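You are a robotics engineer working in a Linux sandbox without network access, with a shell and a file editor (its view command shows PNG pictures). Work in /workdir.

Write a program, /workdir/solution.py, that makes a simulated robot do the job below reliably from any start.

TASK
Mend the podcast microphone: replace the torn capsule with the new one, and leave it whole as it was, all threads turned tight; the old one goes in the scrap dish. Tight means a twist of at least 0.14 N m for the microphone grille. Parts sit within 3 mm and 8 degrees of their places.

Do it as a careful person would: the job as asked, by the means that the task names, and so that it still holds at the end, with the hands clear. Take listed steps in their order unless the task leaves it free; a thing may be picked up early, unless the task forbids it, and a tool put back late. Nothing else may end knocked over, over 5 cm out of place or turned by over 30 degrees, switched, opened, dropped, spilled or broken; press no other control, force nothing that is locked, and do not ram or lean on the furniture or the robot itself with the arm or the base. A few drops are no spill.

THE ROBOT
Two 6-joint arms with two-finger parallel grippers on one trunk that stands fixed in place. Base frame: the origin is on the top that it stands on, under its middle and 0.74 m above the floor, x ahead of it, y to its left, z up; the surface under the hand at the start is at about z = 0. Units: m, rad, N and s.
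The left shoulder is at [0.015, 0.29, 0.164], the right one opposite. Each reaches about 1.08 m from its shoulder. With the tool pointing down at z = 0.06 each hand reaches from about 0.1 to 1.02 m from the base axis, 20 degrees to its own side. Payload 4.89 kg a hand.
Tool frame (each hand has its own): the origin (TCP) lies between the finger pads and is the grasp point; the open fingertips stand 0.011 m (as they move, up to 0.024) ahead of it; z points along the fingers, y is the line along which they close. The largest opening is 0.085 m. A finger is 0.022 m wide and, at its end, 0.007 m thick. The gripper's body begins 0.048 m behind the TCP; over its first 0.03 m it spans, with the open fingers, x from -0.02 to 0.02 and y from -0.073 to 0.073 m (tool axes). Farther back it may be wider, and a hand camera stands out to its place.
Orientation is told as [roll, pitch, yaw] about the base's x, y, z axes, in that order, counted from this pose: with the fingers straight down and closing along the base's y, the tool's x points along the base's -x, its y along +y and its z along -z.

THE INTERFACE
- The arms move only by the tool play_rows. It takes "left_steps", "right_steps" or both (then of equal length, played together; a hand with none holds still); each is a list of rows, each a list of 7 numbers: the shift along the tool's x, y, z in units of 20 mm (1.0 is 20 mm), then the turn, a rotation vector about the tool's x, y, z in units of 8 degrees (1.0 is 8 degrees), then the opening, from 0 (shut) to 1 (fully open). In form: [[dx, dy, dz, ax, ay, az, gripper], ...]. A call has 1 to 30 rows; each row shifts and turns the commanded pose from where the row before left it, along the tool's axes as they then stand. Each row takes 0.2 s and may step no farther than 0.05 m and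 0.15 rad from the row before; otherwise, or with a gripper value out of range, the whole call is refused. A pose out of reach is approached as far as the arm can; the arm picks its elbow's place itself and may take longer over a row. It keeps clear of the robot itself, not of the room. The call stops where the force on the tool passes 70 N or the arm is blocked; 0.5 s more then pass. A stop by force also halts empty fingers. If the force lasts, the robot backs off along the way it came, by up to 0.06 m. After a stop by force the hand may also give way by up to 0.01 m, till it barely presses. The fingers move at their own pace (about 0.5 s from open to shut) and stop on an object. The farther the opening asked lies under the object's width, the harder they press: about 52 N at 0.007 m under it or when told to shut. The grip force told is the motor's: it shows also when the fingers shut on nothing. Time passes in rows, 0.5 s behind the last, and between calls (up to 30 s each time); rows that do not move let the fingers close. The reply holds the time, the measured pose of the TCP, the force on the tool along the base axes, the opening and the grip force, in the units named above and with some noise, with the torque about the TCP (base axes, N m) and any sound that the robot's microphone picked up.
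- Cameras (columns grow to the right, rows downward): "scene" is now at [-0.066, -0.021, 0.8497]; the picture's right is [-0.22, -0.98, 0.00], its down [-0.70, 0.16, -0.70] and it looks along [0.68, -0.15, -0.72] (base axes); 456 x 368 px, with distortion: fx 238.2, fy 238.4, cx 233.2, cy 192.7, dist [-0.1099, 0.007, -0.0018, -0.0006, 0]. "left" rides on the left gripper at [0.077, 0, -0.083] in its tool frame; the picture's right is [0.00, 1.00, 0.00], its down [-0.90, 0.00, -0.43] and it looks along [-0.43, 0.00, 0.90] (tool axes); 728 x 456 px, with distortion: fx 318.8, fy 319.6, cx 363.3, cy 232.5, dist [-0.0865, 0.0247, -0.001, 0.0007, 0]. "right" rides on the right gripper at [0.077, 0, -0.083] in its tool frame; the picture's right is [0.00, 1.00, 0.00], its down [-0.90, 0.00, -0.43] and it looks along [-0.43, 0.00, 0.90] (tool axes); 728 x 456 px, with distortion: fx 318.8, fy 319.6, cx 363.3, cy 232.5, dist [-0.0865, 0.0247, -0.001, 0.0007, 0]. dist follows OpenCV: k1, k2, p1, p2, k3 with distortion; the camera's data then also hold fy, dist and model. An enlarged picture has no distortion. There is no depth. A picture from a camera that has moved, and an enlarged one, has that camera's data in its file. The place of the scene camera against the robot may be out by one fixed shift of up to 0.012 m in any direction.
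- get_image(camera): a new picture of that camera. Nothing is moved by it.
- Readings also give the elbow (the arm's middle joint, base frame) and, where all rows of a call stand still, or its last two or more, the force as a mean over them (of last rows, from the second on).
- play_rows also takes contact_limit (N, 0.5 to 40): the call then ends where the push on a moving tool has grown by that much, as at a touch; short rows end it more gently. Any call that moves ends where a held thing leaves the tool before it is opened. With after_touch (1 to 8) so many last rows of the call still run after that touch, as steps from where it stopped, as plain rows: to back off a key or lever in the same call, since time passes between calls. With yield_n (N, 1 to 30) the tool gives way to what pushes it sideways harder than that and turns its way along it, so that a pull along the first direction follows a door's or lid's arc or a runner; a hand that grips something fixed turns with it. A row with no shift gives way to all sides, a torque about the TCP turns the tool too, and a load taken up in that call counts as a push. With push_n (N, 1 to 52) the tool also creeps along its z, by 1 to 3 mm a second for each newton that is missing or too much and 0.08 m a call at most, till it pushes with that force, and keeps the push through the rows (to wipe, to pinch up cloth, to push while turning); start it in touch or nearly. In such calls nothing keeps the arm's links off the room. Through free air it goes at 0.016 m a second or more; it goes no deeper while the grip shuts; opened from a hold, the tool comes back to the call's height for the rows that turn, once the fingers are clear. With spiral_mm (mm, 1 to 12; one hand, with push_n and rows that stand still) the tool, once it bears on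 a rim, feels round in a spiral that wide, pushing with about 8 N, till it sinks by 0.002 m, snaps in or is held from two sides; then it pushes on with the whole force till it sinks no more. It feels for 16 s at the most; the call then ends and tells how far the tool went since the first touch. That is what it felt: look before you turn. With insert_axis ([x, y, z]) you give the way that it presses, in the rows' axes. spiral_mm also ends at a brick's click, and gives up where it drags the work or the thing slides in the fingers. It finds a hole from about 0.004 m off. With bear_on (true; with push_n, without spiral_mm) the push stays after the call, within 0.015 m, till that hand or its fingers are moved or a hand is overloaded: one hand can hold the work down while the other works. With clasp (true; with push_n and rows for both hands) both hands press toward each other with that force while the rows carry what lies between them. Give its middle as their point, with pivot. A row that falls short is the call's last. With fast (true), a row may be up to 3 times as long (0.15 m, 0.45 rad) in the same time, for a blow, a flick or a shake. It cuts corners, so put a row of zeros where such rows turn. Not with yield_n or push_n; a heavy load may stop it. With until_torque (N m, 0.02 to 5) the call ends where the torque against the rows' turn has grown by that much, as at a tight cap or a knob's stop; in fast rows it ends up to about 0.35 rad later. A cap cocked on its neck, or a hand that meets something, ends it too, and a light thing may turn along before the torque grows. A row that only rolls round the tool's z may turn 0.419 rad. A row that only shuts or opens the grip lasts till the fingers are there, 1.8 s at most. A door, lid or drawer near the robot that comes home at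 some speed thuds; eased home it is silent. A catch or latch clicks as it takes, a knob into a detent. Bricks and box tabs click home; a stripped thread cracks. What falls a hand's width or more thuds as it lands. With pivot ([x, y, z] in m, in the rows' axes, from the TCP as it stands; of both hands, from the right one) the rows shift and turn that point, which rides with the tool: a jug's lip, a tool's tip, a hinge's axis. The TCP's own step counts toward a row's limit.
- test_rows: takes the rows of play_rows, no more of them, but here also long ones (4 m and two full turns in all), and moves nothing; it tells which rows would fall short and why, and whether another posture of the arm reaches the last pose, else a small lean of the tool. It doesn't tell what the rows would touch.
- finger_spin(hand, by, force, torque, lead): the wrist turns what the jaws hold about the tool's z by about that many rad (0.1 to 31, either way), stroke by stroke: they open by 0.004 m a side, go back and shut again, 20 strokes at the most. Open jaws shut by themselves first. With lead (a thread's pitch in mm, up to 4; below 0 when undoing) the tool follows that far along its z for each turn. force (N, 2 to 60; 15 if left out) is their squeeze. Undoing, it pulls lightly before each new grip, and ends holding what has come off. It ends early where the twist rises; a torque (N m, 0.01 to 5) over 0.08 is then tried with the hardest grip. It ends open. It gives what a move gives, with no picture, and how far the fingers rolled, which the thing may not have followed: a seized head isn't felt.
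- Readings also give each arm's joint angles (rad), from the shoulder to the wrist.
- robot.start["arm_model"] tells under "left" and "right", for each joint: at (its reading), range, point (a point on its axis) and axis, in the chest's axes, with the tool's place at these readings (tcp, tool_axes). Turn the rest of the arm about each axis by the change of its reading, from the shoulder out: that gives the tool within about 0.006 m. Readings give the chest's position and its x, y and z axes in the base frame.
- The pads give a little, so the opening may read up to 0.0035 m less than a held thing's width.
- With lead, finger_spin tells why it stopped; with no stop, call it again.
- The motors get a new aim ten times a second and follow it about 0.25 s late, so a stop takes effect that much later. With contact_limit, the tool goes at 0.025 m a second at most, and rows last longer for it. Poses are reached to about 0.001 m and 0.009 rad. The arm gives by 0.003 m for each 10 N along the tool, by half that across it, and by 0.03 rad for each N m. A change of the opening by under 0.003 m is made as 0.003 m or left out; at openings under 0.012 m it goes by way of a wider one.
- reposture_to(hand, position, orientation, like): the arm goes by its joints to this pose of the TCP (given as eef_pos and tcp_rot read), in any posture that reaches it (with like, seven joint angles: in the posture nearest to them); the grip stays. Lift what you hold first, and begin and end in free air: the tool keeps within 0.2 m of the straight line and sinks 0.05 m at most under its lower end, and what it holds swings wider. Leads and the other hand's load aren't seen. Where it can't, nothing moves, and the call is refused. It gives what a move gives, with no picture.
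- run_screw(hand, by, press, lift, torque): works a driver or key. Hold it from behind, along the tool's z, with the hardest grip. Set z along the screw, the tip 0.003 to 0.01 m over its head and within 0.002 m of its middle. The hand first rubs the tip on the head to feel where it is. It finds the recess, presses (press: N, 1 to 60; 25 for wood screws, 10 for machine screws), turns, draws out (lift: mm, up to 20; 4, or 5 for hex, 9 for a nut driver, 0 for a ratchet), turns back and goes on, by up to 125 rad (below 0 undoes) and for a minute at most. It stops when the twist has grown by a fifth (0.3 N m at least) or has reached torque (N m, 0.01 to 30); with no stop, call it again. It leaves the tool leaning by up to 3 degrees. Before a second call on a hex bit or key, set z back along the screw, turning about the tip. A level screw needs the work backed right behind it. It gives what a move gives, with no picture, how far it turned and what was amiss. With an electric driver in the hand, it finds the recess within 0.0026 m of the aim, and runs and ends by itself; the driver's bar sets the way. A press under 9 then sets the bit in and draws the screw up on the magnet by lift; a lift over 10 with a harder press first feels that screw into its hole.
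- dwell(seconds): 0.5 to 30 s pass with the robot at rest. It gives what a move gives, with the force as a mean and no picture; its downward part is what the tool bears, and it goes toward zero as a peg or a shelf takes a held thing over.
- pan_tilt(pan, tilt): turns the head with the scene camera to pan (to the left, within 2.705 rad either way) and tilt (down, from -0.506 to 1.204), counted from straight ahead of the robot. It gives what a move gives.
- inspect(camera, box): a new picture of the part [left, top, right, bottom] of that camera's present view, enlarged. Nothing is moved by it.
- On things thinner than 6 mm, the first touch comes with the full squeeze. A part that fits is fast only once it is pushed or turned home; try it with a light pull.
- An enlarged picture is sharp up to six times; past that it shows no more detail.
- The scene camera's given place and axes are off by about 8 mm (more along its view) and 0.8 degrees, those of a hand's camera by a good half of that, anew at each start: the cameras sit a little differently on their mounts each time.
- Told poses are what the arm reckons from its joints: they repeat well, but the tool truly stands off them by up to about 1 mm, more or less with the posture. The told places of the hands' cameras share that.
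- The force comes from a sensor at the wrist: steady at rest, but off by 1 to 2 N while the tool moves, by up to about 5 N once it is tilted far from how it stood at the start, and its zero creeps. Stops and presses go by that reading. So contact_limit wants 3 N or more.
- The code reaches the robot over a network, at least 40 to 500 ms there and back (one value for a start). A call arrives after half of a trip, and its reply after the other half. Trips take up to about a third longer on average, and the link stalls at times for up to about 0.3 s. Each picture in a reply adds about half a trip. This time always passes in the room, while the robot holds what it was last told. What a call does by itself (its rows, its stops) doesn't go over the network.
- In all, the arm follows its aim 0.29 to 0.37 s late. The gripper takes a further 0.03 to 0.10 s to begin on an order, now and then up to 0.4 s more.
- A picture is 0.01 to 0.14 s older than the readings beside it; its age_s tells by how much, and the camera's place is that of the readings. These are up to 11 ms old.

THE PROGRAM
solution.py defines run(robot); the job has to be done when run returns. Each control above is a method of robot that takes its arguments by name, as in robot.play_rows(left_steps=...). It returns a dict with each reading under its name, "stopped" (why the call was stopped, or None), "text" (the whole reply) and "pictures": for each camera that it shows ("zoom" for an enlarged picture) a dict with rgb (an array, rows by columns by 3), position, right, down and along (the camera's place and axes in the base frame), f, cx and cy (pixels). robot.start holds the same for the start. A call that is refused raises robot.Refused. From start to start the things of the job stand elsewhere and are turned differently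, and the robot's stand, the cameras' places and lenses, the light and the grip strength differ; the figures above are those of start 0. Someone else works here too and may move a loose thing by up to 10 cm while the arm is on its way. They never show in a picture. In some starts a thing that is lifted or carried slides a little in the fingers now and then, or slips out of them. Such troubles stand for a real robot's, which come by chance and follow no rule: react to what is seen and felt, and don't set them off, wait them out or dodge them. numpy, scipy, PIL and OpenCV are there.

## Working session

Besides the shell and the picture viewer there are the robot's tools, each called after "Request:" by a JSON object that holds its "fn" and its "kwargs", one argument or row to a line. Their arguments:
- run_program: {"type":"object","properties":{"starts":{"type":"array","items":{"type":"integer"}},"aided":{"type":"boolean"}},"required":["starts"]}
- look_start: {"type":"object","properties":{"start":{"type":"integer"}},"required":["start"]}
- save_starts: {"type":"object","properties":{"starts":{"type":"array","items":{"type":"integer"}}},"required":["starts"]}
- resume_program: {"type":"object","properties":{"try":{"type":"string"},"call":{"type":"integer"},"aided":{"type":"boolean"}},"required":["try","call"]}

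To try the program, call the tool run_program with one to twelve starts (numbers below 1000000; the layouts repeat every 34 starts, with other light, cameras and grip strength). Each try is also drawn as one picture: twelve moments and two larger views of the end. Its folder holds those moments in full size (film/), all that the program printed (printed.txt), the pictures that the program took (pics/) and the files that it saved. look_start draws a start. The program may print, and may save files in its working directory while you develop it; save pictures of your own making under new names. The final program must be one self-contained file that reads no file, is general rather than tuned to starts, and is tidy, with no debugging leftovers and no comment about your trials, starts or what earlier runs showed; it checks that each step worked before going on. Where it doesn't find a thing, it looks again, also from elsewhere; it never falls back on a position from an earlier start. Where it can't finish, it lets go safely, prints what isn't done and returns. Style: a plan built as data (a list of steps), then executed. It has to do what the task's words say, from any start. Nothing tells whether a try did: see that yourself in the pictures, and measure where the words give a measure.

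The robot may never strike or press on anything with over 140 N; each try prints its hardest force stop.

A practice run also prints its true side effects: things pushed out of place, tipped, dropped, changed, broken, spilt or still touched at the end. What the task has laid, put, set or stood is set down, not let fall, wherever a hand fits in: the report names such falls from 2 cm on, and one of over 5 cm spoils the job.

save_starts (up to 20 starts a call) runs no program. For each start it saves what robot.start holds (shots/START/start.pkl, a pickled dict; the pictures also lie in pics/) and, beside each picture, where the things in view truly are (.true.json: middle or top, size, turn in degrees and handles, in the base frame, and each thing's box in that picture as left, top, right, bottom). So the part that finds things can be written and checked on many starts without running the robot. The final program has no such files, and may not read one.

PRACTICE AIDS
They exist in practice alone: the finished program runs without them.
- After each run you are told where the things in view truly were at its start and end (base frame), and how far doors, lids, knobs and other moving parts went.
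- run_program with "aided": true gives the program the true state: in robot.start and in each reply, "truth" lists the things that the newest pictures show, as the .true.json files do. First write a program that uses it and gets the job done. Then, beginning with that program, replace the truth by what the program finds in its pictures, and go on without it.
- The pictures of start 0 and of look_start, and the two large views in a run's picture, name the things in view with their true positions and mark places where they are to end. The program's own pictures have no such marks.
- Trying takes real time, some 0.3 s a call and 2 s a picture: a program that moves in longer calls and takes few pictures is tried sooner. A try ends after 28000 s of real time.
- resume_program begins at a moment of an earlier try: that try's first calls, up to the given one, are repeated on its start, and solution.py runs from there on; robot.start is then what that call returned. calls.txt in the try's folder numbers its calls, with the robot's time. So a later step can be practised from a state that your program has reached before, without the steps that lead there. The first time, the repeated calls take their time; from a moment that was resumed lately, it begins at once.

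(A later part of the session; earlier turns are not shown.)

```bash
cd /workdir; wc -l src/*; cat dev/build.sh; cat src/00_head.py src/10_vision.py
```

```text
   78 src/00_head.py
  252 src/10_vision.py
  150 src/20_things.py
  232 src/30_arm.py
  255 src/40_bench.py
  392 src/45_skills.py
   48 src/50_plan.py
 1407 total
#!/bin/bash
# build.sh [extra dev files]: without arguments the final program
cd /workdir; cat src/*.py "$@" > solution.py; python3 -m py_compile solution.py && wc -l solution.py; rm -rf __pycache__
"""Mend the podcast microphone: strip it, swap its capsule and build it up again.

The right hand does the work. The left hand watches from the side and holds the
microphone down when something has to be pulled off it. Things are found by
matching their outlines to the edges in the pictures of the hand cameras.
Lengths are in m, except in the drawings of shapes, which are in mm.
"""
import copy
import itertools
from collections import namedtuple
from contextlib import suppress

import cv2
import numpy as np
from scipy.spatial.transform import Rotation

MM, DEG = 1e-3, np.pi / 180
AHEAD, LEFT, UP = np.eye(3)
FLAT = AHEAD + LEFT
STRAIGHT, END_FOR_END = [0 * UP], [0 * UP, np.pi * UP]
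WORKPLACE = 0.55, 0.0                            # the search begins here, well within both arms' reach

SKIN = 0.3 * MM                                  # depth from which a solid hides what lies in it
SIGHT_STEPS = np.r_[np.geomspace(0.006, 0.5, 30), np.linspace(0.52, 0.92, 18)]   # along a line of sight
END_ON = 0.3                                     # an edge that looks shorter than this share of it is left out
FAINT_EDGE = 0.015                               # slope of the log brightness that counts as half an edge
PIXEL_DOUBT = 3.0                                # spread of one edge point's position

# A way to compare outlines: blur of the picture, slope of half an edge, pixels between points and between trials
Focus = namedtuple('Focus', 'blur slope spacing step')
ROUGH, EVEN, SHARP = Focus(2, FAINT_EDGE, 6, 2.5), Focus(1, FAINT_EDGE, 4, 2), Focus(0.5, 0.12, 3, 1)
NEAR, FAR = (10, 6, 4, 2.5, 2.5), (24, 16, 10, 6, 4, 2.5, 2.5)   # reach of the edge search, round by round


class Setback(Exception):
    """A step went wrong; it may be tried again."""


def spin(vector):
    return Rotation.from_rotvec(vector).as_matrix()


def pointing(yaw=0.0, lean=0.0):
    """Tool axes with the fingers down, turned by yaw and leant so that they point toward that side."""
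    return spin(yaw * UP) @ spin(-lean * LEFT) @ np.diag([-1.0, 1.0, -1.0])


def heading(axes):
    """The yaw of a frame whose y axis is about level."""
    return np.arctan2(-axes[0, 1], axes[1, 1])


def wrapped(angle):
    return (angle + np.pi) % (2 * np.pi) - np.pi


def upright(axes):
    """These axes, with z turned straight up by the shortest way."""
    return Rotation.align_vectors(UP, axes[:, 2])[0].as_matrix() @ axes


def turns_about(axis, degrees):
    return [angle * DEG * axis for angle in degrees]


def apart(a, b):
    """Distance in the level."""
    return np.linalg.norm((a - b)[..., :2], axis=-1)


def grid(spans, step):
    """Middles of the cells, at most a step wide, that fill a box of these half widths."""
    spans = np.asarray(spans, float)
    counts = np.maximum(np.ceil(2 * spans / step), 1).astype(int)
    cells = np.indices(counts).reshape(3, -1).T
    return ((cells + 0.5) / counts * 2 - 1) * spans, spans / counts


# ---------------------------------------------------------------- shapes

class Lathe:
    """A solid of revolution. The profile lists (radius, height, whether a line shows there) from the foot up."""

    def __init__(self, *profile):
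        rows = np.array(profile, float)
        self.r, self.z, self.crease = rows[:, 0] * MM, rows[:, 1] * MM, rows[:, 2] > 0

    def depth(self, points):
        """How deep the points lie in the solid; outside it, that is less than zero."""
        height = points[..., 2]
        ends = np.minimum(height - self.z[0], self.z[-1] - height)
        return np.minimum(ends, np.interp(height, self.z, self.r) - apart(points, 0))

    def edges(self, eye, spacing):
        """Points and directions of the creases, and of the outline as seen from the eye."""
        r, z = np.r_[0, self.r, 0], np.r_[self.z[0], self.z, self.z[-1]]
        out, up = np.diff(z), -np.diff(r)
        points, directions = [], []
        for i in range(1, len(r) - 1):
            angle = np.linspace(0, 2 * np.pi, int(2 * np.pi * r[i] / spacing) + 8, endpoint=False)
            radial = np.c_[np.cos(angle), np.sin(angle), 0 * angle]
            below, above = (out[k] * (radial @ eye - r[i]) + up[k] * (eye[2] - z[i]) > 0 for k in (i - 1, i))
            seen = below | above if self.crease[i - 1] else below != above
            points.append(r[i] * radial[seen] + z[i] * UP)
            directions.append(np.cross(UP, radial[seen]))
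            cosine = (r[i] - up[i] * (eye[2] - z[i]) / max(out[i], 1e-9)) / np.hypot(*eye[:2])
            if out[i] > 0 and abs(cosine) < 1:
                for angle in np.arctan2(eye[1], eye[0]) + np.array([1, -1]) * np.arccos(cosine):
                    radial = np.array([np.cos(angle), np.sin(angle), 0])
                    line = segment(r[i] * radial + z[i] * UP, r[i + 1] * radial + z[i + 1] * UP, spacing)
                    points.append(line[0])
                    directions.append(line[1])
        return np.vstack(points), np.vstack(directions)


class Block:
    """A box between two corners; a flat one is just a drawn rectangle."""

    def __init__(self, low, high):
        self.low, self.high = np.array(low) * MM, np.array(high) * MM

    def depth(self, points):
        return np.minimum(points - self.low, self.high - points).min(-1)

    def edges(self, eye, spacing):
        corners = np.unique(list(itertools.product(*zip(self.low, self.high))), axis=0)
        lines = [segment(a, b, spacing) for a, b in itertools.combinations(corners, 2) if (a != b).sum() == 1]
        return np.vstack([line[0] for line in lines]), np.vstack([line[1] for line in lines])


class Raised:
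    """A solid that stands at some height in its body, and may be turned or squashed there."""

    def __init__(self, solid, height, axes=np.eye(3)):
        self.solid, self.shift, self.axes, self.back = solid, height * UP, axes, np.linalg.inv(axes)

    def depth(self, points):
        return self.solid.depth((points - self.shift) @ self.back.T)

    def edges(self, eye, spacing):
        points, directions = self.solid.edges((eye - self.shift) @ self.back.T, spacing)
        return points @ self.axes.T + self.shift, directions @ self.axes.T


def segment(a, b, spacing):
    length = np.linalg.norm(b - a)
    count = int(length / spacing + 0.5)
    share = (np.arange(count)[:, None] + 0.5) / max(count, 1)
    return a + share * (b - a), np.tile((b - a) / length, (count, 1))


class Body:
    """Solids with a common pose. One without solids stands for the error in a camera's told pose."""

    def __init__(self, solids=(), position=(0, 0, 0), axes=np.eye(3), radius=0.0, height=0.0):
        self.solids, self.position, self.axes = list(solids), np.array(position, float), axes
        self.radius, self.height = radius, height

    @property
    def middle(self):
        return self.position + self.height / 2 * self.axes[:, 2]

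    @property
    def tilt(self):
        return np.arccos(min(self.axes[2, 2], 1.0))

    def place(self, middle, axes):
        self.position, self.axes = middle - self.height / 2 * axes[:, 2], axes

    def nudged(self, step):
        return self.position + step[:3], spin(step[3:]) @ self.axes

    def depth(self, points):
        local = (points - self.position) @ self.axes
        return np.max([solid.depth(local) for solid in self.solids], axis=0)


# ---------------------------------------------------------------- seeing

class View:
    """An undistorted picture in which the outlines of bodies are sought."""

    def __init__(self, picture, mount, screens=()):
        self.rgb, self.mount, self.screens = picture['rgb'], mount, list(screens)
        self.origin = np.array(picture['position'])
        self.axes = np.array([picture['right'], picture['down'], picture['along']])
        self.f, self.middle = picture['f'], np.array([picture['cx'], picture['cy']])
        self.size = np.array(self.rgb.shape[1::-1])
        self.tones = np.log(cv2.GaussianBlur(self.rgb.astype(np.float32), (0, 0), 0.9) + 15)
        self.grains = {}

    @property
    def eye(self):
        return self.origin - self.mount.position @ self.mount.axes @ self.axes

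    def project(self, points, mount=None):
        shift, turn = mount or (self.mount.position, self.mount.axes)
        q = (points - self.origin) @ (turn @ self.axes).T + shift
        return self.f * q[..., :2] / np.maximum(q[..., 2:], 1e-3) + self.middle

    def shows(self, pixels, margin=2):
        return ((pixels > margin) & (pixels < self.size - 1 - margin)).all(-1)

    def pixel(self, point):
        """The length that one pixel covers at this point."""
        return np.linalg.norm(point - self.eye) / self.f

    def bare(self):
        """The same picture, with nothing known to be in the way."""
        view = copy.copy(self)
        view.screens = []
        return view

    def hidden(self, points, screens):
        rays = points[:, None] + (self.eye - points)[:, None] * SIGHT_STEPS[:, None]
        return np.any([each.depth(rays).max(1) > SKIN for each in screens], axis=0)

    def faces(self, body):
        """Whether most of the body is in the picture and nothing else is in the way."""
        points = body.middle + grid((body.radius, body.radius, body.height / 2), body.radius / 2)[0] @ body.axes.T
        return np.mean(self.shows(self.project(points)) & ~self.hidden(points, set(self.screens) - {body})) > 0.7

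    def outline(self, body, spacing=4):
        """The body's unhidden edge points in its own frame, with the edges' normals in the picture."""
        eye = (self.eye - body.position) @ body.axes
        parts = [solid.edges(eye, spacing * self.pixel(body.middle)) for solid in body.solids]
        local, along = (np.vstack(each) for each in zip(*parts))
        points = local @ body.axes.T + body.position
        tangents = (self.project(points + 1e-4 * along @ body.axes.T) - self.project(points)) / 1e-4
        lengths = np.linalg.norm(tangents, axis=1)
        seen = (lengths * self.pixel(body.middle) > END_ON) & ~self.hidden(points, {body, *self.screens})
        return local[seen], tangents[seen, ::-1] * [1, -1] / lengths[seen, None]

    def grain(self, focus):
        """Per pixel the doubled angle of the edge there, as a vector that is long only at clear edges."""
        if focus not in self.grains:
            gx, gy = (cv2.Sobel(self.tones, cv2.CV_32F, *order, scale=1 / 8) for order in ((1, 0), (0, 1)))
            xx, yy, xy = (cv2.GaussianBlur(m.sum(2), (0, 0), focus.blur) for m in (gx * gx, gy * gy, gx * gy))
            self.grains[focus] = np.dstack([xx - yy, 2 * xy]) / (xx + yy + focus.slope ** 2)[..., None]
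        return self.grains[focus]

    def agreement(self, body, shifts=np.zeros((1, 3)), focus=EVEN):
        """How well the picture's edges follow the body's (1 at best), for each shift of the body."""
        local, normals = self.outline(body, focus.spacing)
        pixels = self.project(local @ body.axes.T + body.position + shifts[:, None])
        shown = self.shows(pixels)
        u, v = np.where(shown[..., None], pixels + 0.5, 0).astype(int).transpose(2, 0, 1)
        doubled = np.c_[normals[:, 0] ** 2 - normals[:, 1] ** 2, 2 * normals[:, 0] * normals[:, 1]]
        votes = (self.grain(focus)[v, u] * doubled).sum(-1) * shown
        return votes.sum(1) / (np.maximum(shown.sum(1), 0.4 * len(local)) + 40 / focus.spacing)

    def nearest_edges(self, pixels, normals, reach):
        """Signed distance along each normal to the clearest edge within reach, and how clear that is."""
        steps = np.arange(-reach - 1, reach + 1.1, 0.5)
        across = pixels[:, None] + steps[:, None] * normals[:, None]
        tangents = (normals[:, ::-1] * [1, -1])[:, None]
        strips = [(across + k * tangents).astype(np.float32) for k in (-2, -1, 0, 1, 2)]
        tones = np.mean([cv2.remap(self.tones, strip, None, cv2.INTER_LINEAR) for strip in strips], axis=0)
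        slope = np.linalg.norm(tones[:, 2:] - tones[:, :-2], axis=2)
        before, at, after, steps = slope[:, :-2], slope[:, 1:-1], slope[:, 2:], steps[2:-2]
        merit = ((at > before) & (at >= after)) * np.sqrt(at) * np.exp(-(steps / reach) ** 2)
        best = np.arange(len(pixels)), merit.argmax(1)
        before, at, after = before[best], at[best], after[best]
        offset = steps[best[1]] + 0.25 * (after - before) / np.maximum(2 * at - before - after, 1e-6)
        return offset, (merit[best] > 0) * at ** 2 / (at ** 2 + FAINT_EDGE ** 2)


def search(views, body, spans, turns=STRAIGHT, focus=ROUGH, allowed=None, toll=0.0):
    """Shift the body within the spans, and turn it about its middle by one of the turns, to where it agrees best.

    A turn has to gain more agreement than the toll for each of its radians.
    """
    middle, axes, pixel = body.middle, body.axes, views[0].pixel
    best = -1.0, body.position, axes
    tiles, half_tile = grid(spans, 90 * pixel(middle))
    for centre in middle + tiles:
        shifts = grid(half_tile, focus.step * pixel(centre))[0]
        shifts = shifts[allowed(centre + shifts)] if allowed else shifts
        for turn in turns if len(shifts) and views[0].shows(views[0].project(centre), -200) else []:
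            body.place(centre, spin(turn) @ axes)
            scores = np.mean([view.agreement(body, shifts, focus) for view in views], axis=0)
            score = scores.max() - toll * np.linalg.norm(turn)
            if score > best[0]:
                best = score, body.position + shifts[scores.argmax()], body.axes
    _, body.position, body.axes = best


def fit(views, bodies, freedom, reaches=NEAR):
    """Move the bodies and mounts named in freedom (spread of shift and turn) till the outlines match."""
    free = list(freedom)
    spread = np.array([freedom[each] for each in free], float)
    loose = spread > 0
    moved = np.zeros(loose.sum())

    def poses(step):
        steps = np.zeros(spread.shape)
        steps[loose] = step * spread[loose]
        return {each: each.nudged(row) for each, row in zip(free, steps)}

    for reach in reaches:
        marks = []
        for view, body in itertools.product(views, bodies):
            local, normals = view.outline(body)
            pixels = view.project(local @ body.axes.T + body.position)
            shown = view.shows(pixels, reach + 3)
            if shown.any():
                offset, weight = view.nearest_edges(pixels[shown], normals[shown], reach)
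                target = (pixels[shown] * normals[shown]).sum(1) + offset
                marks.append((view, body, local[shown], normals[shown], target, weight))
        if not marks:
            return

        def misses(step):
            pose, rows = poses(step), []
            for view, body, local, normals, target, _ in marks:
                position, axes = pose.get(body, (body.position, body.axes))
                pixels = view.project(local @ axes.T + position, pose.get(view.mount))
                rows.append((pixels * normals).sum(1) - target)
            return np.concatenate(rows)

        step, unit = np.zeros(len(moved)), np.eye(len(moved))
        miss = misses(step)
        slopes = np.array([misses(1e-3 * row) - miss for row in unit]).T / 1e-3
        clear = np.concatenate([mark[-1] for mark in marks])
        for _ in range(8):
            weighted = slopes.T * clear / (1 + ((miss + slopes @ step) / (0.3 * reach)) ** 2) ** 2 / PIXEL_DOUBT ** 2
            step = -np.linalg.solve(weighted @ slopes + unit, weighted @ miss + moved)
        moved += step
        for each, (position, axes) in poses(step).items():
            each.position, each.axes = position, axes
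```

```bash
cd /workdir; cat src/20_things.py src/30_arm.py
```

```text
# ---------------------------------------------------------------- the things of the job

MAT = 0.010            # height of the mat that everything stands on
HOLDER_SEAT = 0.013    # of the new capsule's foot over its holder's
DISH_FLOOR = 0.014
PITCH = 0.001          # of the grille's thread
LEFT_BAY = 0.15        # the place in the row of parked parts where the hand has room to swing

# A fallen part is laid with its top to the left; then the hand swings it up from the one lean to the other
SWING_YAW, SWING_FROM, SWING_TO = -90 * DEG, 35 * DEG, -40 * DEG
SWING_HUB, SWING_REACH = np.array([0.015, -0.49, 0]), 0.765      # a circle outside which that would stretch the arm

# Where a thing is
ASTRAY = 'not known'
DOWN = 'on the mat'
HELD = 'in the fingers'
TAKEN = 'in the fingers, but not fit to be put on'
ON = 'somehow on the microphone'
FITTED = 'home on the microphone'
SCRAPPED = 'in the dish'

MAT_SHAPE = [Block((-165, -378, 0), (165, 378, 0))]
MIC_SHAPE = [
    Lathe((65, 0, 1), (65, 9.1, 1), (64, 11.5, 0), (11, 11.6, 0), (10.6, 23.8, 0), (16.3, 29.2, 1), (23.7, 42.6, 1),
          (23.7, 103, 1), (23.7, 109.8, 1), (20, 110, 1), (20, 118, 1), (16, 118.2, 1), (16, 127, 0), (14.8, 128, 0)),
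    Block((-2.7, -6.2, 128), (2.7, 6.2, 128)),
]
CAPSULE_SHAPE = [
    Raised(Lathe((12.3, -6, 1), (14.3, -4, 0), (14.3, 4, 0), (12.3, 6, 1)), 28.5 * MM, spin(90 * DEG * LEFT)),
    Block((-5.7, -9.7, 8.8), (5.7, 9.7, 15.3)),
    Block((-2.3, -5.7, 0.6), (2.3, 5.7, 8.8)),
]
SCREEN_SHAPE = [Lathe((18.9, 0, 1), (18.9, 4.7, 1), (18.9, 46.9, 0), (17, 50, 1))]
GRILLE_SHAPE = [Lathe((23.7, 0, 1), (23.7, 14.3, 1), (23.7, 60, 0), (21, 66, 1))]
FOAM_SHAPE = [Lathe((28.6, 0, 1), (30, 4, 0), (30, 52, 0), (29.4, 55.2, 0), (27.3, 59.4, 0), (22.3, 63.2, 0),
                    (18.4, 64, 0))]
DISH_SHAPE = [Block((-39.5, -54.5, 2), (39.5, 54.5, 22))]
HOLDER_SHAPE = [Block((-16, -20, 0), (16, 20, 22))]

# seat: of its foot over the microphone's; hold: of the grasped point over its foot; ahead: of that point before
# the TCP; opening and squeeze: of the fingers; yaw: of the hand that takes it off; lean: of the hand that fits it;
# bay: how far to the left it is parked
CAPSULE = dict(shape=CAPSULE_SHAPE, radius=0.0145, height=0.043, plain=0.38, seat=0.119, hold=0.0285, ahead=0.011,
               opening=0.044, squeeze=0.0, keyed=True)
PARTS = {
    'torn capsule': CAPSULE,
    'new capsule': dict(CAPSULE, lean=30 * DEG),
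    'pop screen': dict(shape=SCREEN_SHAPE, radius=0.019, height=0.050, seat=0.118, hold=0.038,
                       opening=0.056, squeeze=0.034, bay=LEFT_BAY),
    'grille': dict(shape=GRILLE_SHAPE, radius=0.024, height=0.066, seat=0.110, hold=0.044,
                   opening=0.062, squeeze=0.042, bay=0.0),
    'foam': dict(shape=FOAM_SHAPE, radius=0.030, height=0.064, seat=0.122, hold=0.031,
                 opening=0.076, squeeze=0.0563, yaw=90 * DEG, bay=-0.105, soft=True),
}


class Thing(Body):
    """A body of the scene. It counts as seen where its outline agrees with a picture better than plain."""

    def __init__(self, name, shape, radius, height, plain=0.5, turns=STRAIGHT):
        super().__init__(shape, (*WORKPLACE, MAT), radius=radius, height=height)
        self.name, self.plain, self.turns, self.state = name, plain, turns, ASTRAY

    @property
    def lying(self):
        return self.tilt > 45 * DEG

    @property
    def top(self):
        return self.middle[2] + self.rise(self.axes)

    @property
    def spread(self):
        """The radius of the room that it takes on the mat."""
        return np.hypot(self.radius, self.lying * self.height / 2)

    def rise(self, axes):
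        """How high the middle is over the lowest point when the thing has these axes."""
        return abs(axes[2, 2]) * self.height / 2 + apart(axes[:, 2], 0) * self.radius

    def stances(self):
        """The ways to rest on the mat, each as the height of the middle, the axes and the turns to try."""
        return [(MAT + self.height / 2, spin(heading(self.axes) * UP), self.turns)]


class Part(Thing):
    """Something that goes on the microphone, with the way to hold it."""

    def __init__(self, name, shape, seat, hold, opening, squeeze, ahead=0.0, yaw=0.0, lean=0.0, bay=0.0,
                 keyed=False, soft=False, **looks):
        super().__init__(name, shape, **looks)
        self.shape, self.keyed, self.soft = shape, keyed, soft
        self.seat, self.hold, self.ahead, self.bay = seat, hold, ahead, bay
        self.opening, self.squeeze, self.yaw, self.lean = opening, squeeze, yaw, lean
        self.rest = None

    def squash(self, way, width):
        """A soft part gets no wider than this in the given direction."""
        way, dent = way @ self.axes, max(1 - width / (2 * self.radius), 0) * self.soft
        self.solids = [Raised(solid, 0, np.eye(3) - dent * np.outer(way, way)) for solid in self.shape]

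    def stances(self):
        lying = MAT + (0.006 if self.keyed else self.radius), spin(90 * DEG * LEFT), turns_about(UP, range(0, 360, 15))
        return [lying] if self.keyed else [(MAT + self.height / 2, np.eye(3), STRAIGHT), lying]

    def grips(self):
        """The tool axes with which it can be taken from the mat, the better ones first."""
        if not self.lying:
            yaws = [heading(self.axes)] if self.keyed else DEG * np.array(sorted(range(-90, 91, 15), key=abs))
            return [pointing(yaw, self.lean) for yaw in yaws]
        axis = self.axes[:, 2]
        yaw = np.arctan2(-axis[1], -axis[0])
        across = [pointing(yaw), pointing(yaw + np.pi)]
        if self.keyed:
            return across
        ready = abs(yaw - SWING_YAW) < 30 * DEG and apart(self.middle, SWING_HUB) < SWING_REACH
        return [pointing(yaw, SWING_FROM)] * bool(ready) + [spin(roll) @ axes for roll in turns_about(axis, (0, -20, 20)) for axes in across]

    def grasp_point(self, axes):
        """Where the TCP of a tool with these axes has to be."""
        point = self.position + self.hold * self.axes[:, 2]
        return point - (max(MAT + 0.024 - point[2], 0.012) if self.lying else self.ahead) * axes[:, 2]


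class Microphone(Thing):
    """The microphone with the parts that are known to sit on it."""

    def __init__(self, stack):
        super().__init__('microphone', MIC_SHAPE, radius=0.065, height=0.128)
        self.dress(stack)

    def dress(self, stack):
        self.stack = stack
        self.solids = MIC_SHAPE + [Raised(solid, part.seat) for part in stack for solid in part.solids]
        self.height = max([0.128] + [part.seat + part.height for part in stack])

    def strip(self, part):
        """From now on the part is a body of its own."""
        if part in self.stack:
            self.dress([each for each in self.stack if each is not part])
            part.position, part.axes = self.seat_of(part), self.axes

    def seat_of(self, part):
        return self.position + part.seat * UP

    def at(self, x=0.0, y=0.0, z=0.0):
        """The point so far ahead and to the left of the axis, at height z."""
        return self.position * FLAT + (x, y, z)


# ---------------------------------------------------------------- moving

FULL_OPENING = 0.085
ROW_SHIFT, ROW_TURN = 0.020, 8 * DEG      # the units of a row
GIVE = 0.6 * MM                           # of the arm, for each newton on the tool
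PALM = Block((-22, -75, -150), (22, 75, -40))
CAMERA = Block((55, -30, -110), (100, 30, -65))


def fingers(width):
    inner = width / 2 / MM - 1
    return [Block((-12, y, -50), (12, y + 18, 22)) for y in (inner, -inner - 18)] + \
           [Block((-16, y, -50), (16, y + 34, -12)) for y in (inner + 6, -inner - 40)]


def clearance(position, axes, opening, things):
    """How close a hand in this pose comes to the things, counted up to 15 mm."""
    hull = np.vstack([block.edges(None, 0.01)[0] for block in (PALM, CAMERA, *fingers(opening))])
    return min([0.015] + [-thing.depth(position + hull @ axes.T).max() for thing in things])


class Arm:
    """One arm, moved by poses in the base frame, with its gripper and camera."""

    def __init__(self, robot, side, readings):
        self.robot, self.side, self.readings = robot, side, readings
        self.aim = self.position, self.axes
        self.opening = min(self.width, FULL_OPENING)
        self.load = self.load_pose = None
        self.zero_push = self.zero_twist = 0.0
        self.mount = Body()
        self.lens = robot.start['pictures'][side]
        self.lens_place = (self.lens['position'] - self.position) @ self.axes
        self.lens_axes = np.array([self.lens[name] for name in ('right', 'down', 'along')]) @ self.axes

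    def read(self, name):
        return np.array(self.readings[f'{self.side}_{name}'])

    @property
    def position(self):
        return self.read('eef_pos')

    @property
    def axes(self):
        return Rotation.from_euler('xyz', self.read('tcp_rot')).as_matrix() @ pointing()

    @property
    def width(self):
        return float(self.read('gripper_width'))

    @property
    def push(self):
        """The upward force on the tool, after a call that ended at rest."""
        name = 'mean force' if f'{self.side}_mean force' in self.readings else 'contact_force'
        return self.read(name)[2] - self.zero_push

    @property
    def twist(self):
        return self.read('torque')[2] - self.zero_twist

    def gripping(self):
        """Whether the fingers press on something. A light grip may take a second or third reading to show."""
        for _ in range(2):
            if self.read('gripper_force') <= 0.4:
                self.play([], rest=1)
        return self.read('gripper_force') > 0.4 and self.width > 0.008

    def wrist(self, axes):
        """How far the wrist is rolled from the middle of its range when the tool has these axes."""
        return wrapped(heading(axes) - self.read('joint angles')[0])

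    def gripper(self):
        """Fingers and palm, as far as they hide things."""
        return Body([PALM, *fingers(self.width)], self.position, self.axes)

    def picture(self, point=None, radius=None):
        """An undistorted picture of a ball round the point, or of all that the camera sees."""
        size = np.array(self.lens['rgb'].shape[1::-1])
        box = [0, 0, *size]
        if point is not None:
            x, y, depth = self.lens_axes @ ((point - self.position) @ self.axes - self.lens_place)
            ray = np.array([x, y]) / max(depth, 0.03)
            middle = self.lens['f'] * ray / (1 - self.lens['dist'][0] * ray @ ray) + (self.lens['cx'], self.lens['cy'])
            half = size / 2 * min(2 * self.lens['f'] * radius / max(depth, 0.03) / size[1], 1)
            middle = np.clip(middle, half, size - half)
            box = [*(middle - half), *(middle + half)]
        return self.robot.inspect(camera=self.side, box=[int(edge) for edge in box])['pictures']['zoom']

    def play(self, poses, rest=0, **options):
        """Run through the poses and rest for some rows. Returns why the arm stopped early, if it did."""
        poses = [*poses] + [poses[-1] if poses else self.aim] * rest
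        for first in range(0, len(poses), 30):
            chain = [self.aim] + poses[first:first + 30]
            rows = [np.r_[(b - a) @ a_axes / ROW_SHIFT, Rotation.from_matrix(a_axes.T @ b_axes).as_rotvec() / ROW_TURN,
                          self.opening / FULL_OPENING].round(6).tolist()
                    for (a, a_axes), (b, b_axes) in zip(chain, chain[1:])]
            reply = self.robot.play_rows(**{f'{self.side}_steps': rows}, **options)
            self.readings.update(reply)
            self.aim = (self.position, self.axes) if reply['stopped'] else chain[-1]
            if self.load:
                self.load.position = self.position + self.axes @ self.load_pose[0]
                self.load.axes = self.axes @ self.load_pose[1]
            if reply['stopped']:
                return reply['stopped']
        return None

    def line(self, position, axes, step):
        """Poses on the straight way to this one, along which the wrist stays in its range."""
        start, start_axes = self.aim
        turn = self.wrist(axes) - self.wrist(start_axes)
        lean = Rotation.from_matrix(spin(-turn * UP) @ axes @ start_axes.T).as_rotvec()
        rows = max(np.linalg.norm(position - start) / step, (abs(turn) + np.linalg.norm(lean)) / 0.145, 1)
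        return [(start + share * (position - start), spin(share * turn * UP) @ spin(share * lean) @ start_axes)
                for share in np.linspace(0, 1, int(np.ceil(rows - 1e-6)) + 1)[1:]]

    def move(self, position=None, axes=None, step=0.04, rest=0, **options):
        """Go straight to a pose. Returns why the arm stopped short of it, if it did."""
        position = self.aim[0] if position is None else position
        axes = self.aim[1] if axes is None else axes
        for _ in range(4):
            stop = self.play(self.line(position, axes, step), rest, **options)
            if self.load and not self.gripping():
                raise Setback(f'the {self.load.name} has left the fingers')
            if not stop or 'left the tool' not in stop:
                break
        return stop

    def shift(self, height, **options):
        return self.move(self.aim[0] + height * UP, **options)

    def go(self, position=None, axes=None, **options):
        """Move through free air."""
        if self.move(position, axes, **options):
            raise Setback(f'the {self.side} hand met something on its way')

    def settle(self, position, axes=None, **options):
        """Go to a pose, come to rest and take out what the readings show to be missing."""
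        axes = self.aim[1] if axes is None else axes
        self.go(position, axes, rest=1, **options)
        missing = np.linalg.norm(self.position - position)
        if missing > 0.02:
            self.aim = self.position, self.axes
            raise Setback(f'the {self.side} hand cannot reach its place')
        if missing > 0.5 * MM or Rotation.from_matrix(self.axes @ axes.T).magnitude() > 0.006:
            self.aim = self.position, self.axes
            self.go(position, axes, rest=1)

    def roll(self, angle, pitch=0.0, step=0.4, **options):
        """Roll the downward hand to the left, and follow a thread of this pitch."""
        position, axes = self.aim
        angles = np.linspace(0, angle, int(abs(angle) / step) + 2)[1:]
        return self.play([(position - each / (2 * np.pi) * pitch * axes[:, 2], axes @ spin(-each * UP))
                          for each in angles], **options)

    def roll_to(self, wrist, **options):
        return self.roll(wrist - self.wrist(self.aim[1]), **options)

    def tare(self):
        self.play([], rest=2)
        self.zero_push += self.push
        self.zero_twist += self.twist

    def strain(self, height):
        """Aim that much higher and tell the upward force on the tool."""
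        self.shift(height, rest=2)
        return self.push

    def relax(self):
        """Take the strain off the tool."""
        self.strain(GIVE * self.push)

    def finds_fast(self, pull):
        """Whether what the fingers grip withstands this pull. If not, it stays a little lifted."""
        height = self.position[2]
        for _ in range(12):
            if self.strain(1.2 * MM) < -pull:
                self.relax()
                return True
            if self.position[2] > height + 0.004:
                break
        return False

    def lower(self, foot, limit):
        """Lower the load till it touches or its foot is just under this height. Tells how far over it it stayed."""
        for _ in range(4):
            height = self.load.position[2]
            self.shift(foot - 0.004 - height, step=0.005, contact_limit=limit)
            if not foot + 0.005 < self.load.position[2] < height - 0.001:
                break
        return self.load.position[2] - foot

    def wiggle(self, force):
        """Press the load down while twisting it a little to and fro."""
        twists = turns_about(UP, (0, 0, 2, 4, 2, 0, -2, -4, -2, 0))
        self.play([self.pose_for(self.load.position, spin(twist) @ self.load.axes) for twist in twists], rest=3,
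                  push_n=force, insert_axis=(-UP @ self.axes).round(4).tolist())
        self.aim = self.position - GIVE * self.push * UP, self.axes

    def grip(self, opening):
        self.opening = opening
        self.play([], rest=1)

    def take(self, part, state):
        """From now on the part rides with the tool as it stands."""
        self.load, part.state = part, state
        self.load_pose = (part.position - self.position) @ self.axes, self.axes.T @ part.axes
        part.squash(self.axes[:, 1], self.width)

    def leave(self, state):
        """The load rides with the tool no longer."""
        self.load.solids, self.load.state, self.load = self.load.shape, state, None

    def pose_for(self, position, axes):
        """The tool's pose that gives its load this one."""
        tool = axes @ self.load_pose[1].T
        return position - tool @ self.load_pose[0], tool

    def righted(self):
        """The axes of the load when it is upright and the hand faces ahead."""
        axes = upright(self.load.axes)
        return spin(-heading(axes @ self.load_pose[1].T) * UP) @ axes

    def resting(self):
        """The axes that the load is set down with, and the bay for that: upright, swung up or laid ready for it."""
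        toward_camera, _, along_fingers = self.load_pose[1][:, 2]
        if along_fingers < -0.8:
            return spin(self.load.yaw * UP) @ self.righted(), self.load.bay
        tool = pointing(SWING_YAW, SWING_TO) if along_fingers < -0.3 else pointing(np.sign(toward_camera) * SWING_YAW)
        return tool @ self.load_pose[1], LEFT_BAY
```

```bash
cd /workdir; cat src/40_bench.py
```

```text
# ---------------------------------------------------------------- keeping track of things

ON_A_LEVEL = (5 * MM, 5 * MM, 0, 0, 0, 0.1)                       # spreads of shift and turn in a fit
SLIDING = (5 * MM, 5 * MM, 0, 0, 0, 0)
TURNING = (2 * MM, 2 * MM, 0, 0, 0, 0.5)
PROPPED = (5 * MM, 5 * MM, 5 * MM, 0.2, 0.2, 0.2)
UNCALIBRATED = (4 * MM, 4 * MM, 4 * MM, 0.008, 0.008, 0.008)
DRIFTING = (1 * MM, 1 * MM, 0, 0, 0, 0)
TILTS = [turn for axis in (AHEAD, LEFT) for turn in turns_about(axis, (-30, -15, 15, 30))]
SLIDE = 0.04                                                      # room for a load to slide in the fingers
LOOKOUT = 0.34                                                    # height from which the mat is searched
LOOKOUTS = [(-0.08, 0, 0), (-0.08, -0.12, 0), (-0.08, 0.12, 0), (-0.02, 0, 0), (-0.18, 0, 0.06)]   # x, y, verge
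WATCHING = pointing(-90 * DEG, 55 * DEG)                          # gives the helper's camera a level view
STAND_BY = np.array([0.64, 0.35, 0.43])                           # the helper waits high up, ahead of its shoulder


class Bench:
    """The two arms, and what they know about the things."""

    def __init__(self, robot):
        readings = dict(robot.start)
        self.hand, self.helper = Arm(robot, 'right', readings), Arm(robot, 'left', readings)
        self.things = {name: Part(name, **data) for name, data in PARTS.items()}
        self.mic = Microphone([self.things[name] for name in ('torn capsule', 'pop screen', 'grille', 'foam')])
        for part in self.mic.stack:
            part.state = ON
        self.dish = Thing('dish', DISH_SHAPE, radius=0.068, height=0.022, turns=turns_about(UP, range(0, 180, 15)))
        self.holder = Thing('holder', HOLDER_SHAPE, radius=0.025, height=0.022, plain=0.33)
        self.things.update({thing.name: thing for thing in (self.mic, self.dish, self.holder)})
        self.mat = None
        self.steadying = False

    def standing(self, *but):
        return [thing for thing in self.things.values() if thing.state == DOWN and thing not in but]

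    def view(self, arm, point=None, radius=None):
        solid = [thing for thing in self.things.values()
                 if thing.state != ASTRAY and thing is not self.dish and thing not in self.mic.stack]
        return View(arm.picture(point, radius), arm.mount, [self.hand.gripper(), self.helper.gripper(), *solid])

    # room

    def trace_mat(self, view):
        mat = Body(MAT_SHAPE, self.mic.position)
        search([view], mat, (0.15, 0.3, 0))
        fit([view], [mat], {mat: ON_A_LEVEL})
        if view.agreement(mat)[0] < 0.5:
            raise Setback('the mat is not to be seen')
        self.mat = mat

    def inland(self, points):
        """How far these places are within the mat's border."""
        return (MAT_SHAPE[0].high - abs((points - self.mat.position) @ self.mat.axes))[:, :2].min(1) if self.mat else 1

    def room(self, points, *but):
        """How far these places are from the things on the mat."""
        gaps = [apart(points, thing.middle) - thing.spread for thing in self.standing(*but)]
        return np.min([np.ones(len(points)), *gaps], axis=0)

    def free_spot(self, part, bay):
        spots = self.mic.position + grid((0.25, 0.25, 0), 0.01)[0]
        spots = spots[apart(spots, SWING_HUB) < SWING_REACH - 0.01]
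        cramped = np.maximum(part.radius + 0.045 - np.minimum(self.room(spots, part), self.inland(spots)), 0)
        return spots[np.argmin(apart(spots, self.mic.at(-0.14, bay)) + 10 * cramped)]

    # ways

    def safe_height(self):
        """The lowest height at which the hand and its load pass over the microphone."""
        load = self.hand.load
        hang = self.hand.position[2] - load.middle[2] + load.rise(load.axes) if load else 0.01
        tops = [thing.top for thing in self.things.values() if thing.state in (ON, DOWN)]
        return max(tops, default=0.2) + hang + SLIDE

    def travel(self, position, axes):
        """Take the hand up, across and down to a pose."""
        hand = self.hand
        if apart(position, hand.aim[0]) > 0.02:
            height = max(self.safe_height(), position[2])
            if hand.aim[0][2] < height - 0.005:
                hand.go(hand.aim[0] * FLAT + height * UP, step=0.03)
            if position[2] < height - 0.005:
                hand.go(position * FLAT + height * UP, axes, step=0.03)
        hand.settle(position, axes, step=0.03)

    def hover(self, point, axes):
        self.travel(point * FLAT + self.safe_height() * UP, axes)

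    def watch(self):
        """The helper looks at the top of the microphone from the left."""
        place = self.mic.at(0, 0.25, 0.165) - WATCHING @ self.helper.lens_place
        if np.linalg.norm(place - self.helper.aim[0]) > 0.012:
            self.helper.opening = FULL_OPENING
            self.helper.go(place, WATCHING, rest=1)

    def stand_by(self):
        if np.linalg.norm(STAND_BY - self.helper.aim[0]) > 0.05:
            self.helper.go(STAND_BY, pointing(-90 * DEG))

    def make_way(self, point):
        if point[1] > self.mic.position[1] + 0.03:
            self.stand_by()

    def steady(self):
        """The helper grips the microphone's body and presses it down."""
        helper, body = self.helper, self.mic.at(z=0.08)
        axes = max((pointing(yaw * DEG, 55 * DEG) for yaw in (-80, -65, -95, -50, -110, -125)),
                   key=lambda axes: clearance(body, axes, 0.07, self.standing(self.mic)))
        place = body - 0.005 * axes[:, 2] * FLAT
        self.watch()
        helper.opening = 0.07
        helper.go(place - 0.07 * axes[:, 2], axes)
        self.steadying = True
        helper.go(place, step=0.005, contact_limit=10)
        helper.grip(0.0)
        if abs(helper.width - 0.047) > 0.005:
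            raise Setback('the helper has missed the microphone')
        helper.shift(-0.002)

    def let_go(self):
        if self.steadying:
            helper, self.steadying = self.helper, False
            helper.grip(0.075)
            helper.go(helper.aim[0] - 0.07 * helper.aim[1][:, 2])
            self.watch()

    # looking

    def confirm(self, view, thing, span=0.012, turns=STRAIGHT):
        """Whether the thing shows close to its last place. If so, its pose is brought up to date."""
        before = thing.position, thing.axes
        search([view], thing, span * FLAT, turns)
        fit([view], [thing], {thing: ON_A_LEVEL})
        if view.agreement(thing)[0] > thing.plain:
            return True
        thing.position, thing.axes = before
        return False

    def discover(self, view, thing, spans, verge=0.0):
        """Whether the thing is within the spans round its last place, and on the mat or a verge round it."""
        before, middle, found = (thing.position, thing.axes), thing.middle, []

        def possible(points):
            free = self.room(points, thing, self.mic if isinstance(thing, Part) else thing) > 0.005
            in_sight = view.shows(view.project(points), 20) & ~view.hidden(points, set(view.screens) - {thing})
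            return free & in_sight & (self.inland(points) > -verge)

        for height, axes, turns in thing.stances():
            thing.place(middle * FLAT + height * UP, axes)
            search([view.bare()], thing, spans, turns, EVEN, possible)
            fit([view], [thing], {thing: ON_A_LEVEL})
            found += self.examine(thing) if view.faces(thing) else []
        score, *pose = max(found, key=lambda each: each[0], default=[0])
        thing.position, thing.axes = pose if score > thing.plain + 0.1 else before
        return score > thing.plain + 0.1

    def examine(self, thing):
        """Take a close look at a rough match. Yields scored poses; a part may be end for end, or propped on something."""
        middle, axes = thing.middle, thing.axes
        view = self.view(self.hand, middle, thing.radius + thing.height / 2)
        ways = [(STRAIGHT, ON_A_LEVEL, 0.0)] + [(TILTS, PROPPED, 0.1)] * isinstance(thing, Part)
        for turn, (tilts, freedom, toll) in itertools.product(END_FOR_END if thing.lying else STRAIGHT, ways):
            thing.place(middle, spin(turn) @ axes)
            search([view], thing, 0.01 * FLAT, tilts)
            fit([view], [thing], {thing: freedom})
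            if view.faces(thing) and abs(thing.middle[2] - thing.rise(thing.axes) - MAT) < 0.016:
                yield view.agreement(thing)[0] - toll, thing.position, thing.axes

    @staticmethod
    def bearing(view, thing, key):
        """Take the thing's turn from its key, the solids that are not round."""
        view.screens = [each for each in view.screens if each is not thing]
        body = Body(key, thing.position, thing.axes, height=2 * thing.height)
        search([view], body, 0.002 * FLAT, turns_about(UP, range(-60, 61, 4)), SHARP)
        fit([view], [body], {body: TURNING}, NEAR[2:])
        thing.axes = body.axes

    def review(self):
        """Follow the larger loose things that should be in sight but have been moved."""
        view = self.view(self.hand)
        for thing in self.standing(self.holder):
            if thing.radius > 0.015 and view.faces(thing) and not self.confirm(view, thing):
                self.discover(view, thing, 0.12 * FLAT)

    def find(self, thing):
        """Search the whole mat, from one lookout after the other. Returns the view that shows the thing."""
        self.stand_by()
        for x, y, verge in LOOKOUTS:
            self.travel(self.mic.at(x, y, LOOKOUT), pointing())
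            view = self.view(self.hand)
            if (thing.state == DOWN and self.confirm(view, thing)) or self.discover(view, thing, (0.3, 0.45, 0), verge):
                thing.state = DOWN
                return view
        raise Setback(f'the {thing.name} is not to be seen')

    def sight_mic(self, axes):
        """Hover over the microphone and measure its place and its turn afresh."""
        mic = self.mic
        for _ in range(4):
            place = mic.position
            self.hover(place, axes)
            view = self.view(self.hand, mic.at(z=0.115), 0.075)
            if not self.confirm(view, mic):
                self.find(mic)
            elif apart(place, mic.position) < 0.005:
                break
        else:
            raise Setback('the microphone does not stay in its place')
        if all(part.keyed for part in mic.stack):
            self.bearing(self.view(self.hand, mic.at(z=mic.top - 0.012), 0.04), mic, mic.solids[1:])

    def measure(self, part, slack):
        """Both cameras measure a part on or over the microphone, within slack of its height. Tells how well it shows."""
        mic, before = self.mic, (part.position, part.axes)
        point = (part.position + mic.at(z=mic.top)) / 2 + 0.01 * UP
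        own, side = (self.view(arm, point, part.radius + 0.03 + slack) for arm in (self.hand, self.helper))
        fit([own], [mic], {mic: SLIDING})
        if own.agreement(mic)[0] < mic.plain:
            raise Setback('the microphone is not in its place')
        fit([side], [mic], {side.mount: DRIFTING})
        search([own, side], part, (0.006, 0.002, slack))
        fit([own], [part], {part: (0, 3 * MM, 3 * MM, 3 * DEG * part.keyed, 0, 0)}, NEAR[1:])
        search([side], part, (0.008, 0, 0.002), turns_about(LEFT, range(-24, 25, 3)), SHARP, toll=0.4)
        score = (own.agreement(part)[0] + side.agreement(part)[0]) / 2
        if score < 0.3:
            part.position, part.axes = before
        if self.hand.load is part:
            self.hand.take(part, part.state)
        return score

    def calibrate(self):
        """The microphone, seen from above and from three sides, shows how the cameras sit on their mounts."""
        hand, mic = self.hand, self.mic
        place, views, places = mic.position, [], []
        hand.mount, self.helper.mount = Body(), Body()
        for height, yaw in ((0.33, 0), (0.25, -120), (0.25, 120), (0.25, 0)):
            hand.settle(mic.at(z=height), hand.aim[1])
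            hand.roll(yaw * DEG - heading(hand.aim[1]), rest=1)
            views.append(self.view(hand, mic.at(z=0.12), 0.08))
            search(views[-1:], mic, 0.025 * FLAT)
            places.append(mic.position)
            mic.position = place
        mic.position = np.mean(places[1:], axis=0)
        hand.mount.position = views[-1].axes @ (places[-1] - mic.position)
        fit(views, [mic], {mic: SLIDING, hand.mount: UNCALIBRATED}, FAR)
        self.watch()
        views.append(self.view(self.helper, mic.at(z=0.11), 0.105))
        place = mic.position
        search(views[-1:], mic, (0.02, 0, 0.02))
        self.helper.mount.position, mic.position = views[-1].axes @ (mic.position - place), place
        fit(views[-1:], [mic], {self.helper.mount: UNCALIBRATED})
        if min(view.agreement(mic)[0] for view in views) < mic.plain:
            raise Setback('the views of the microphone do not agree')
```

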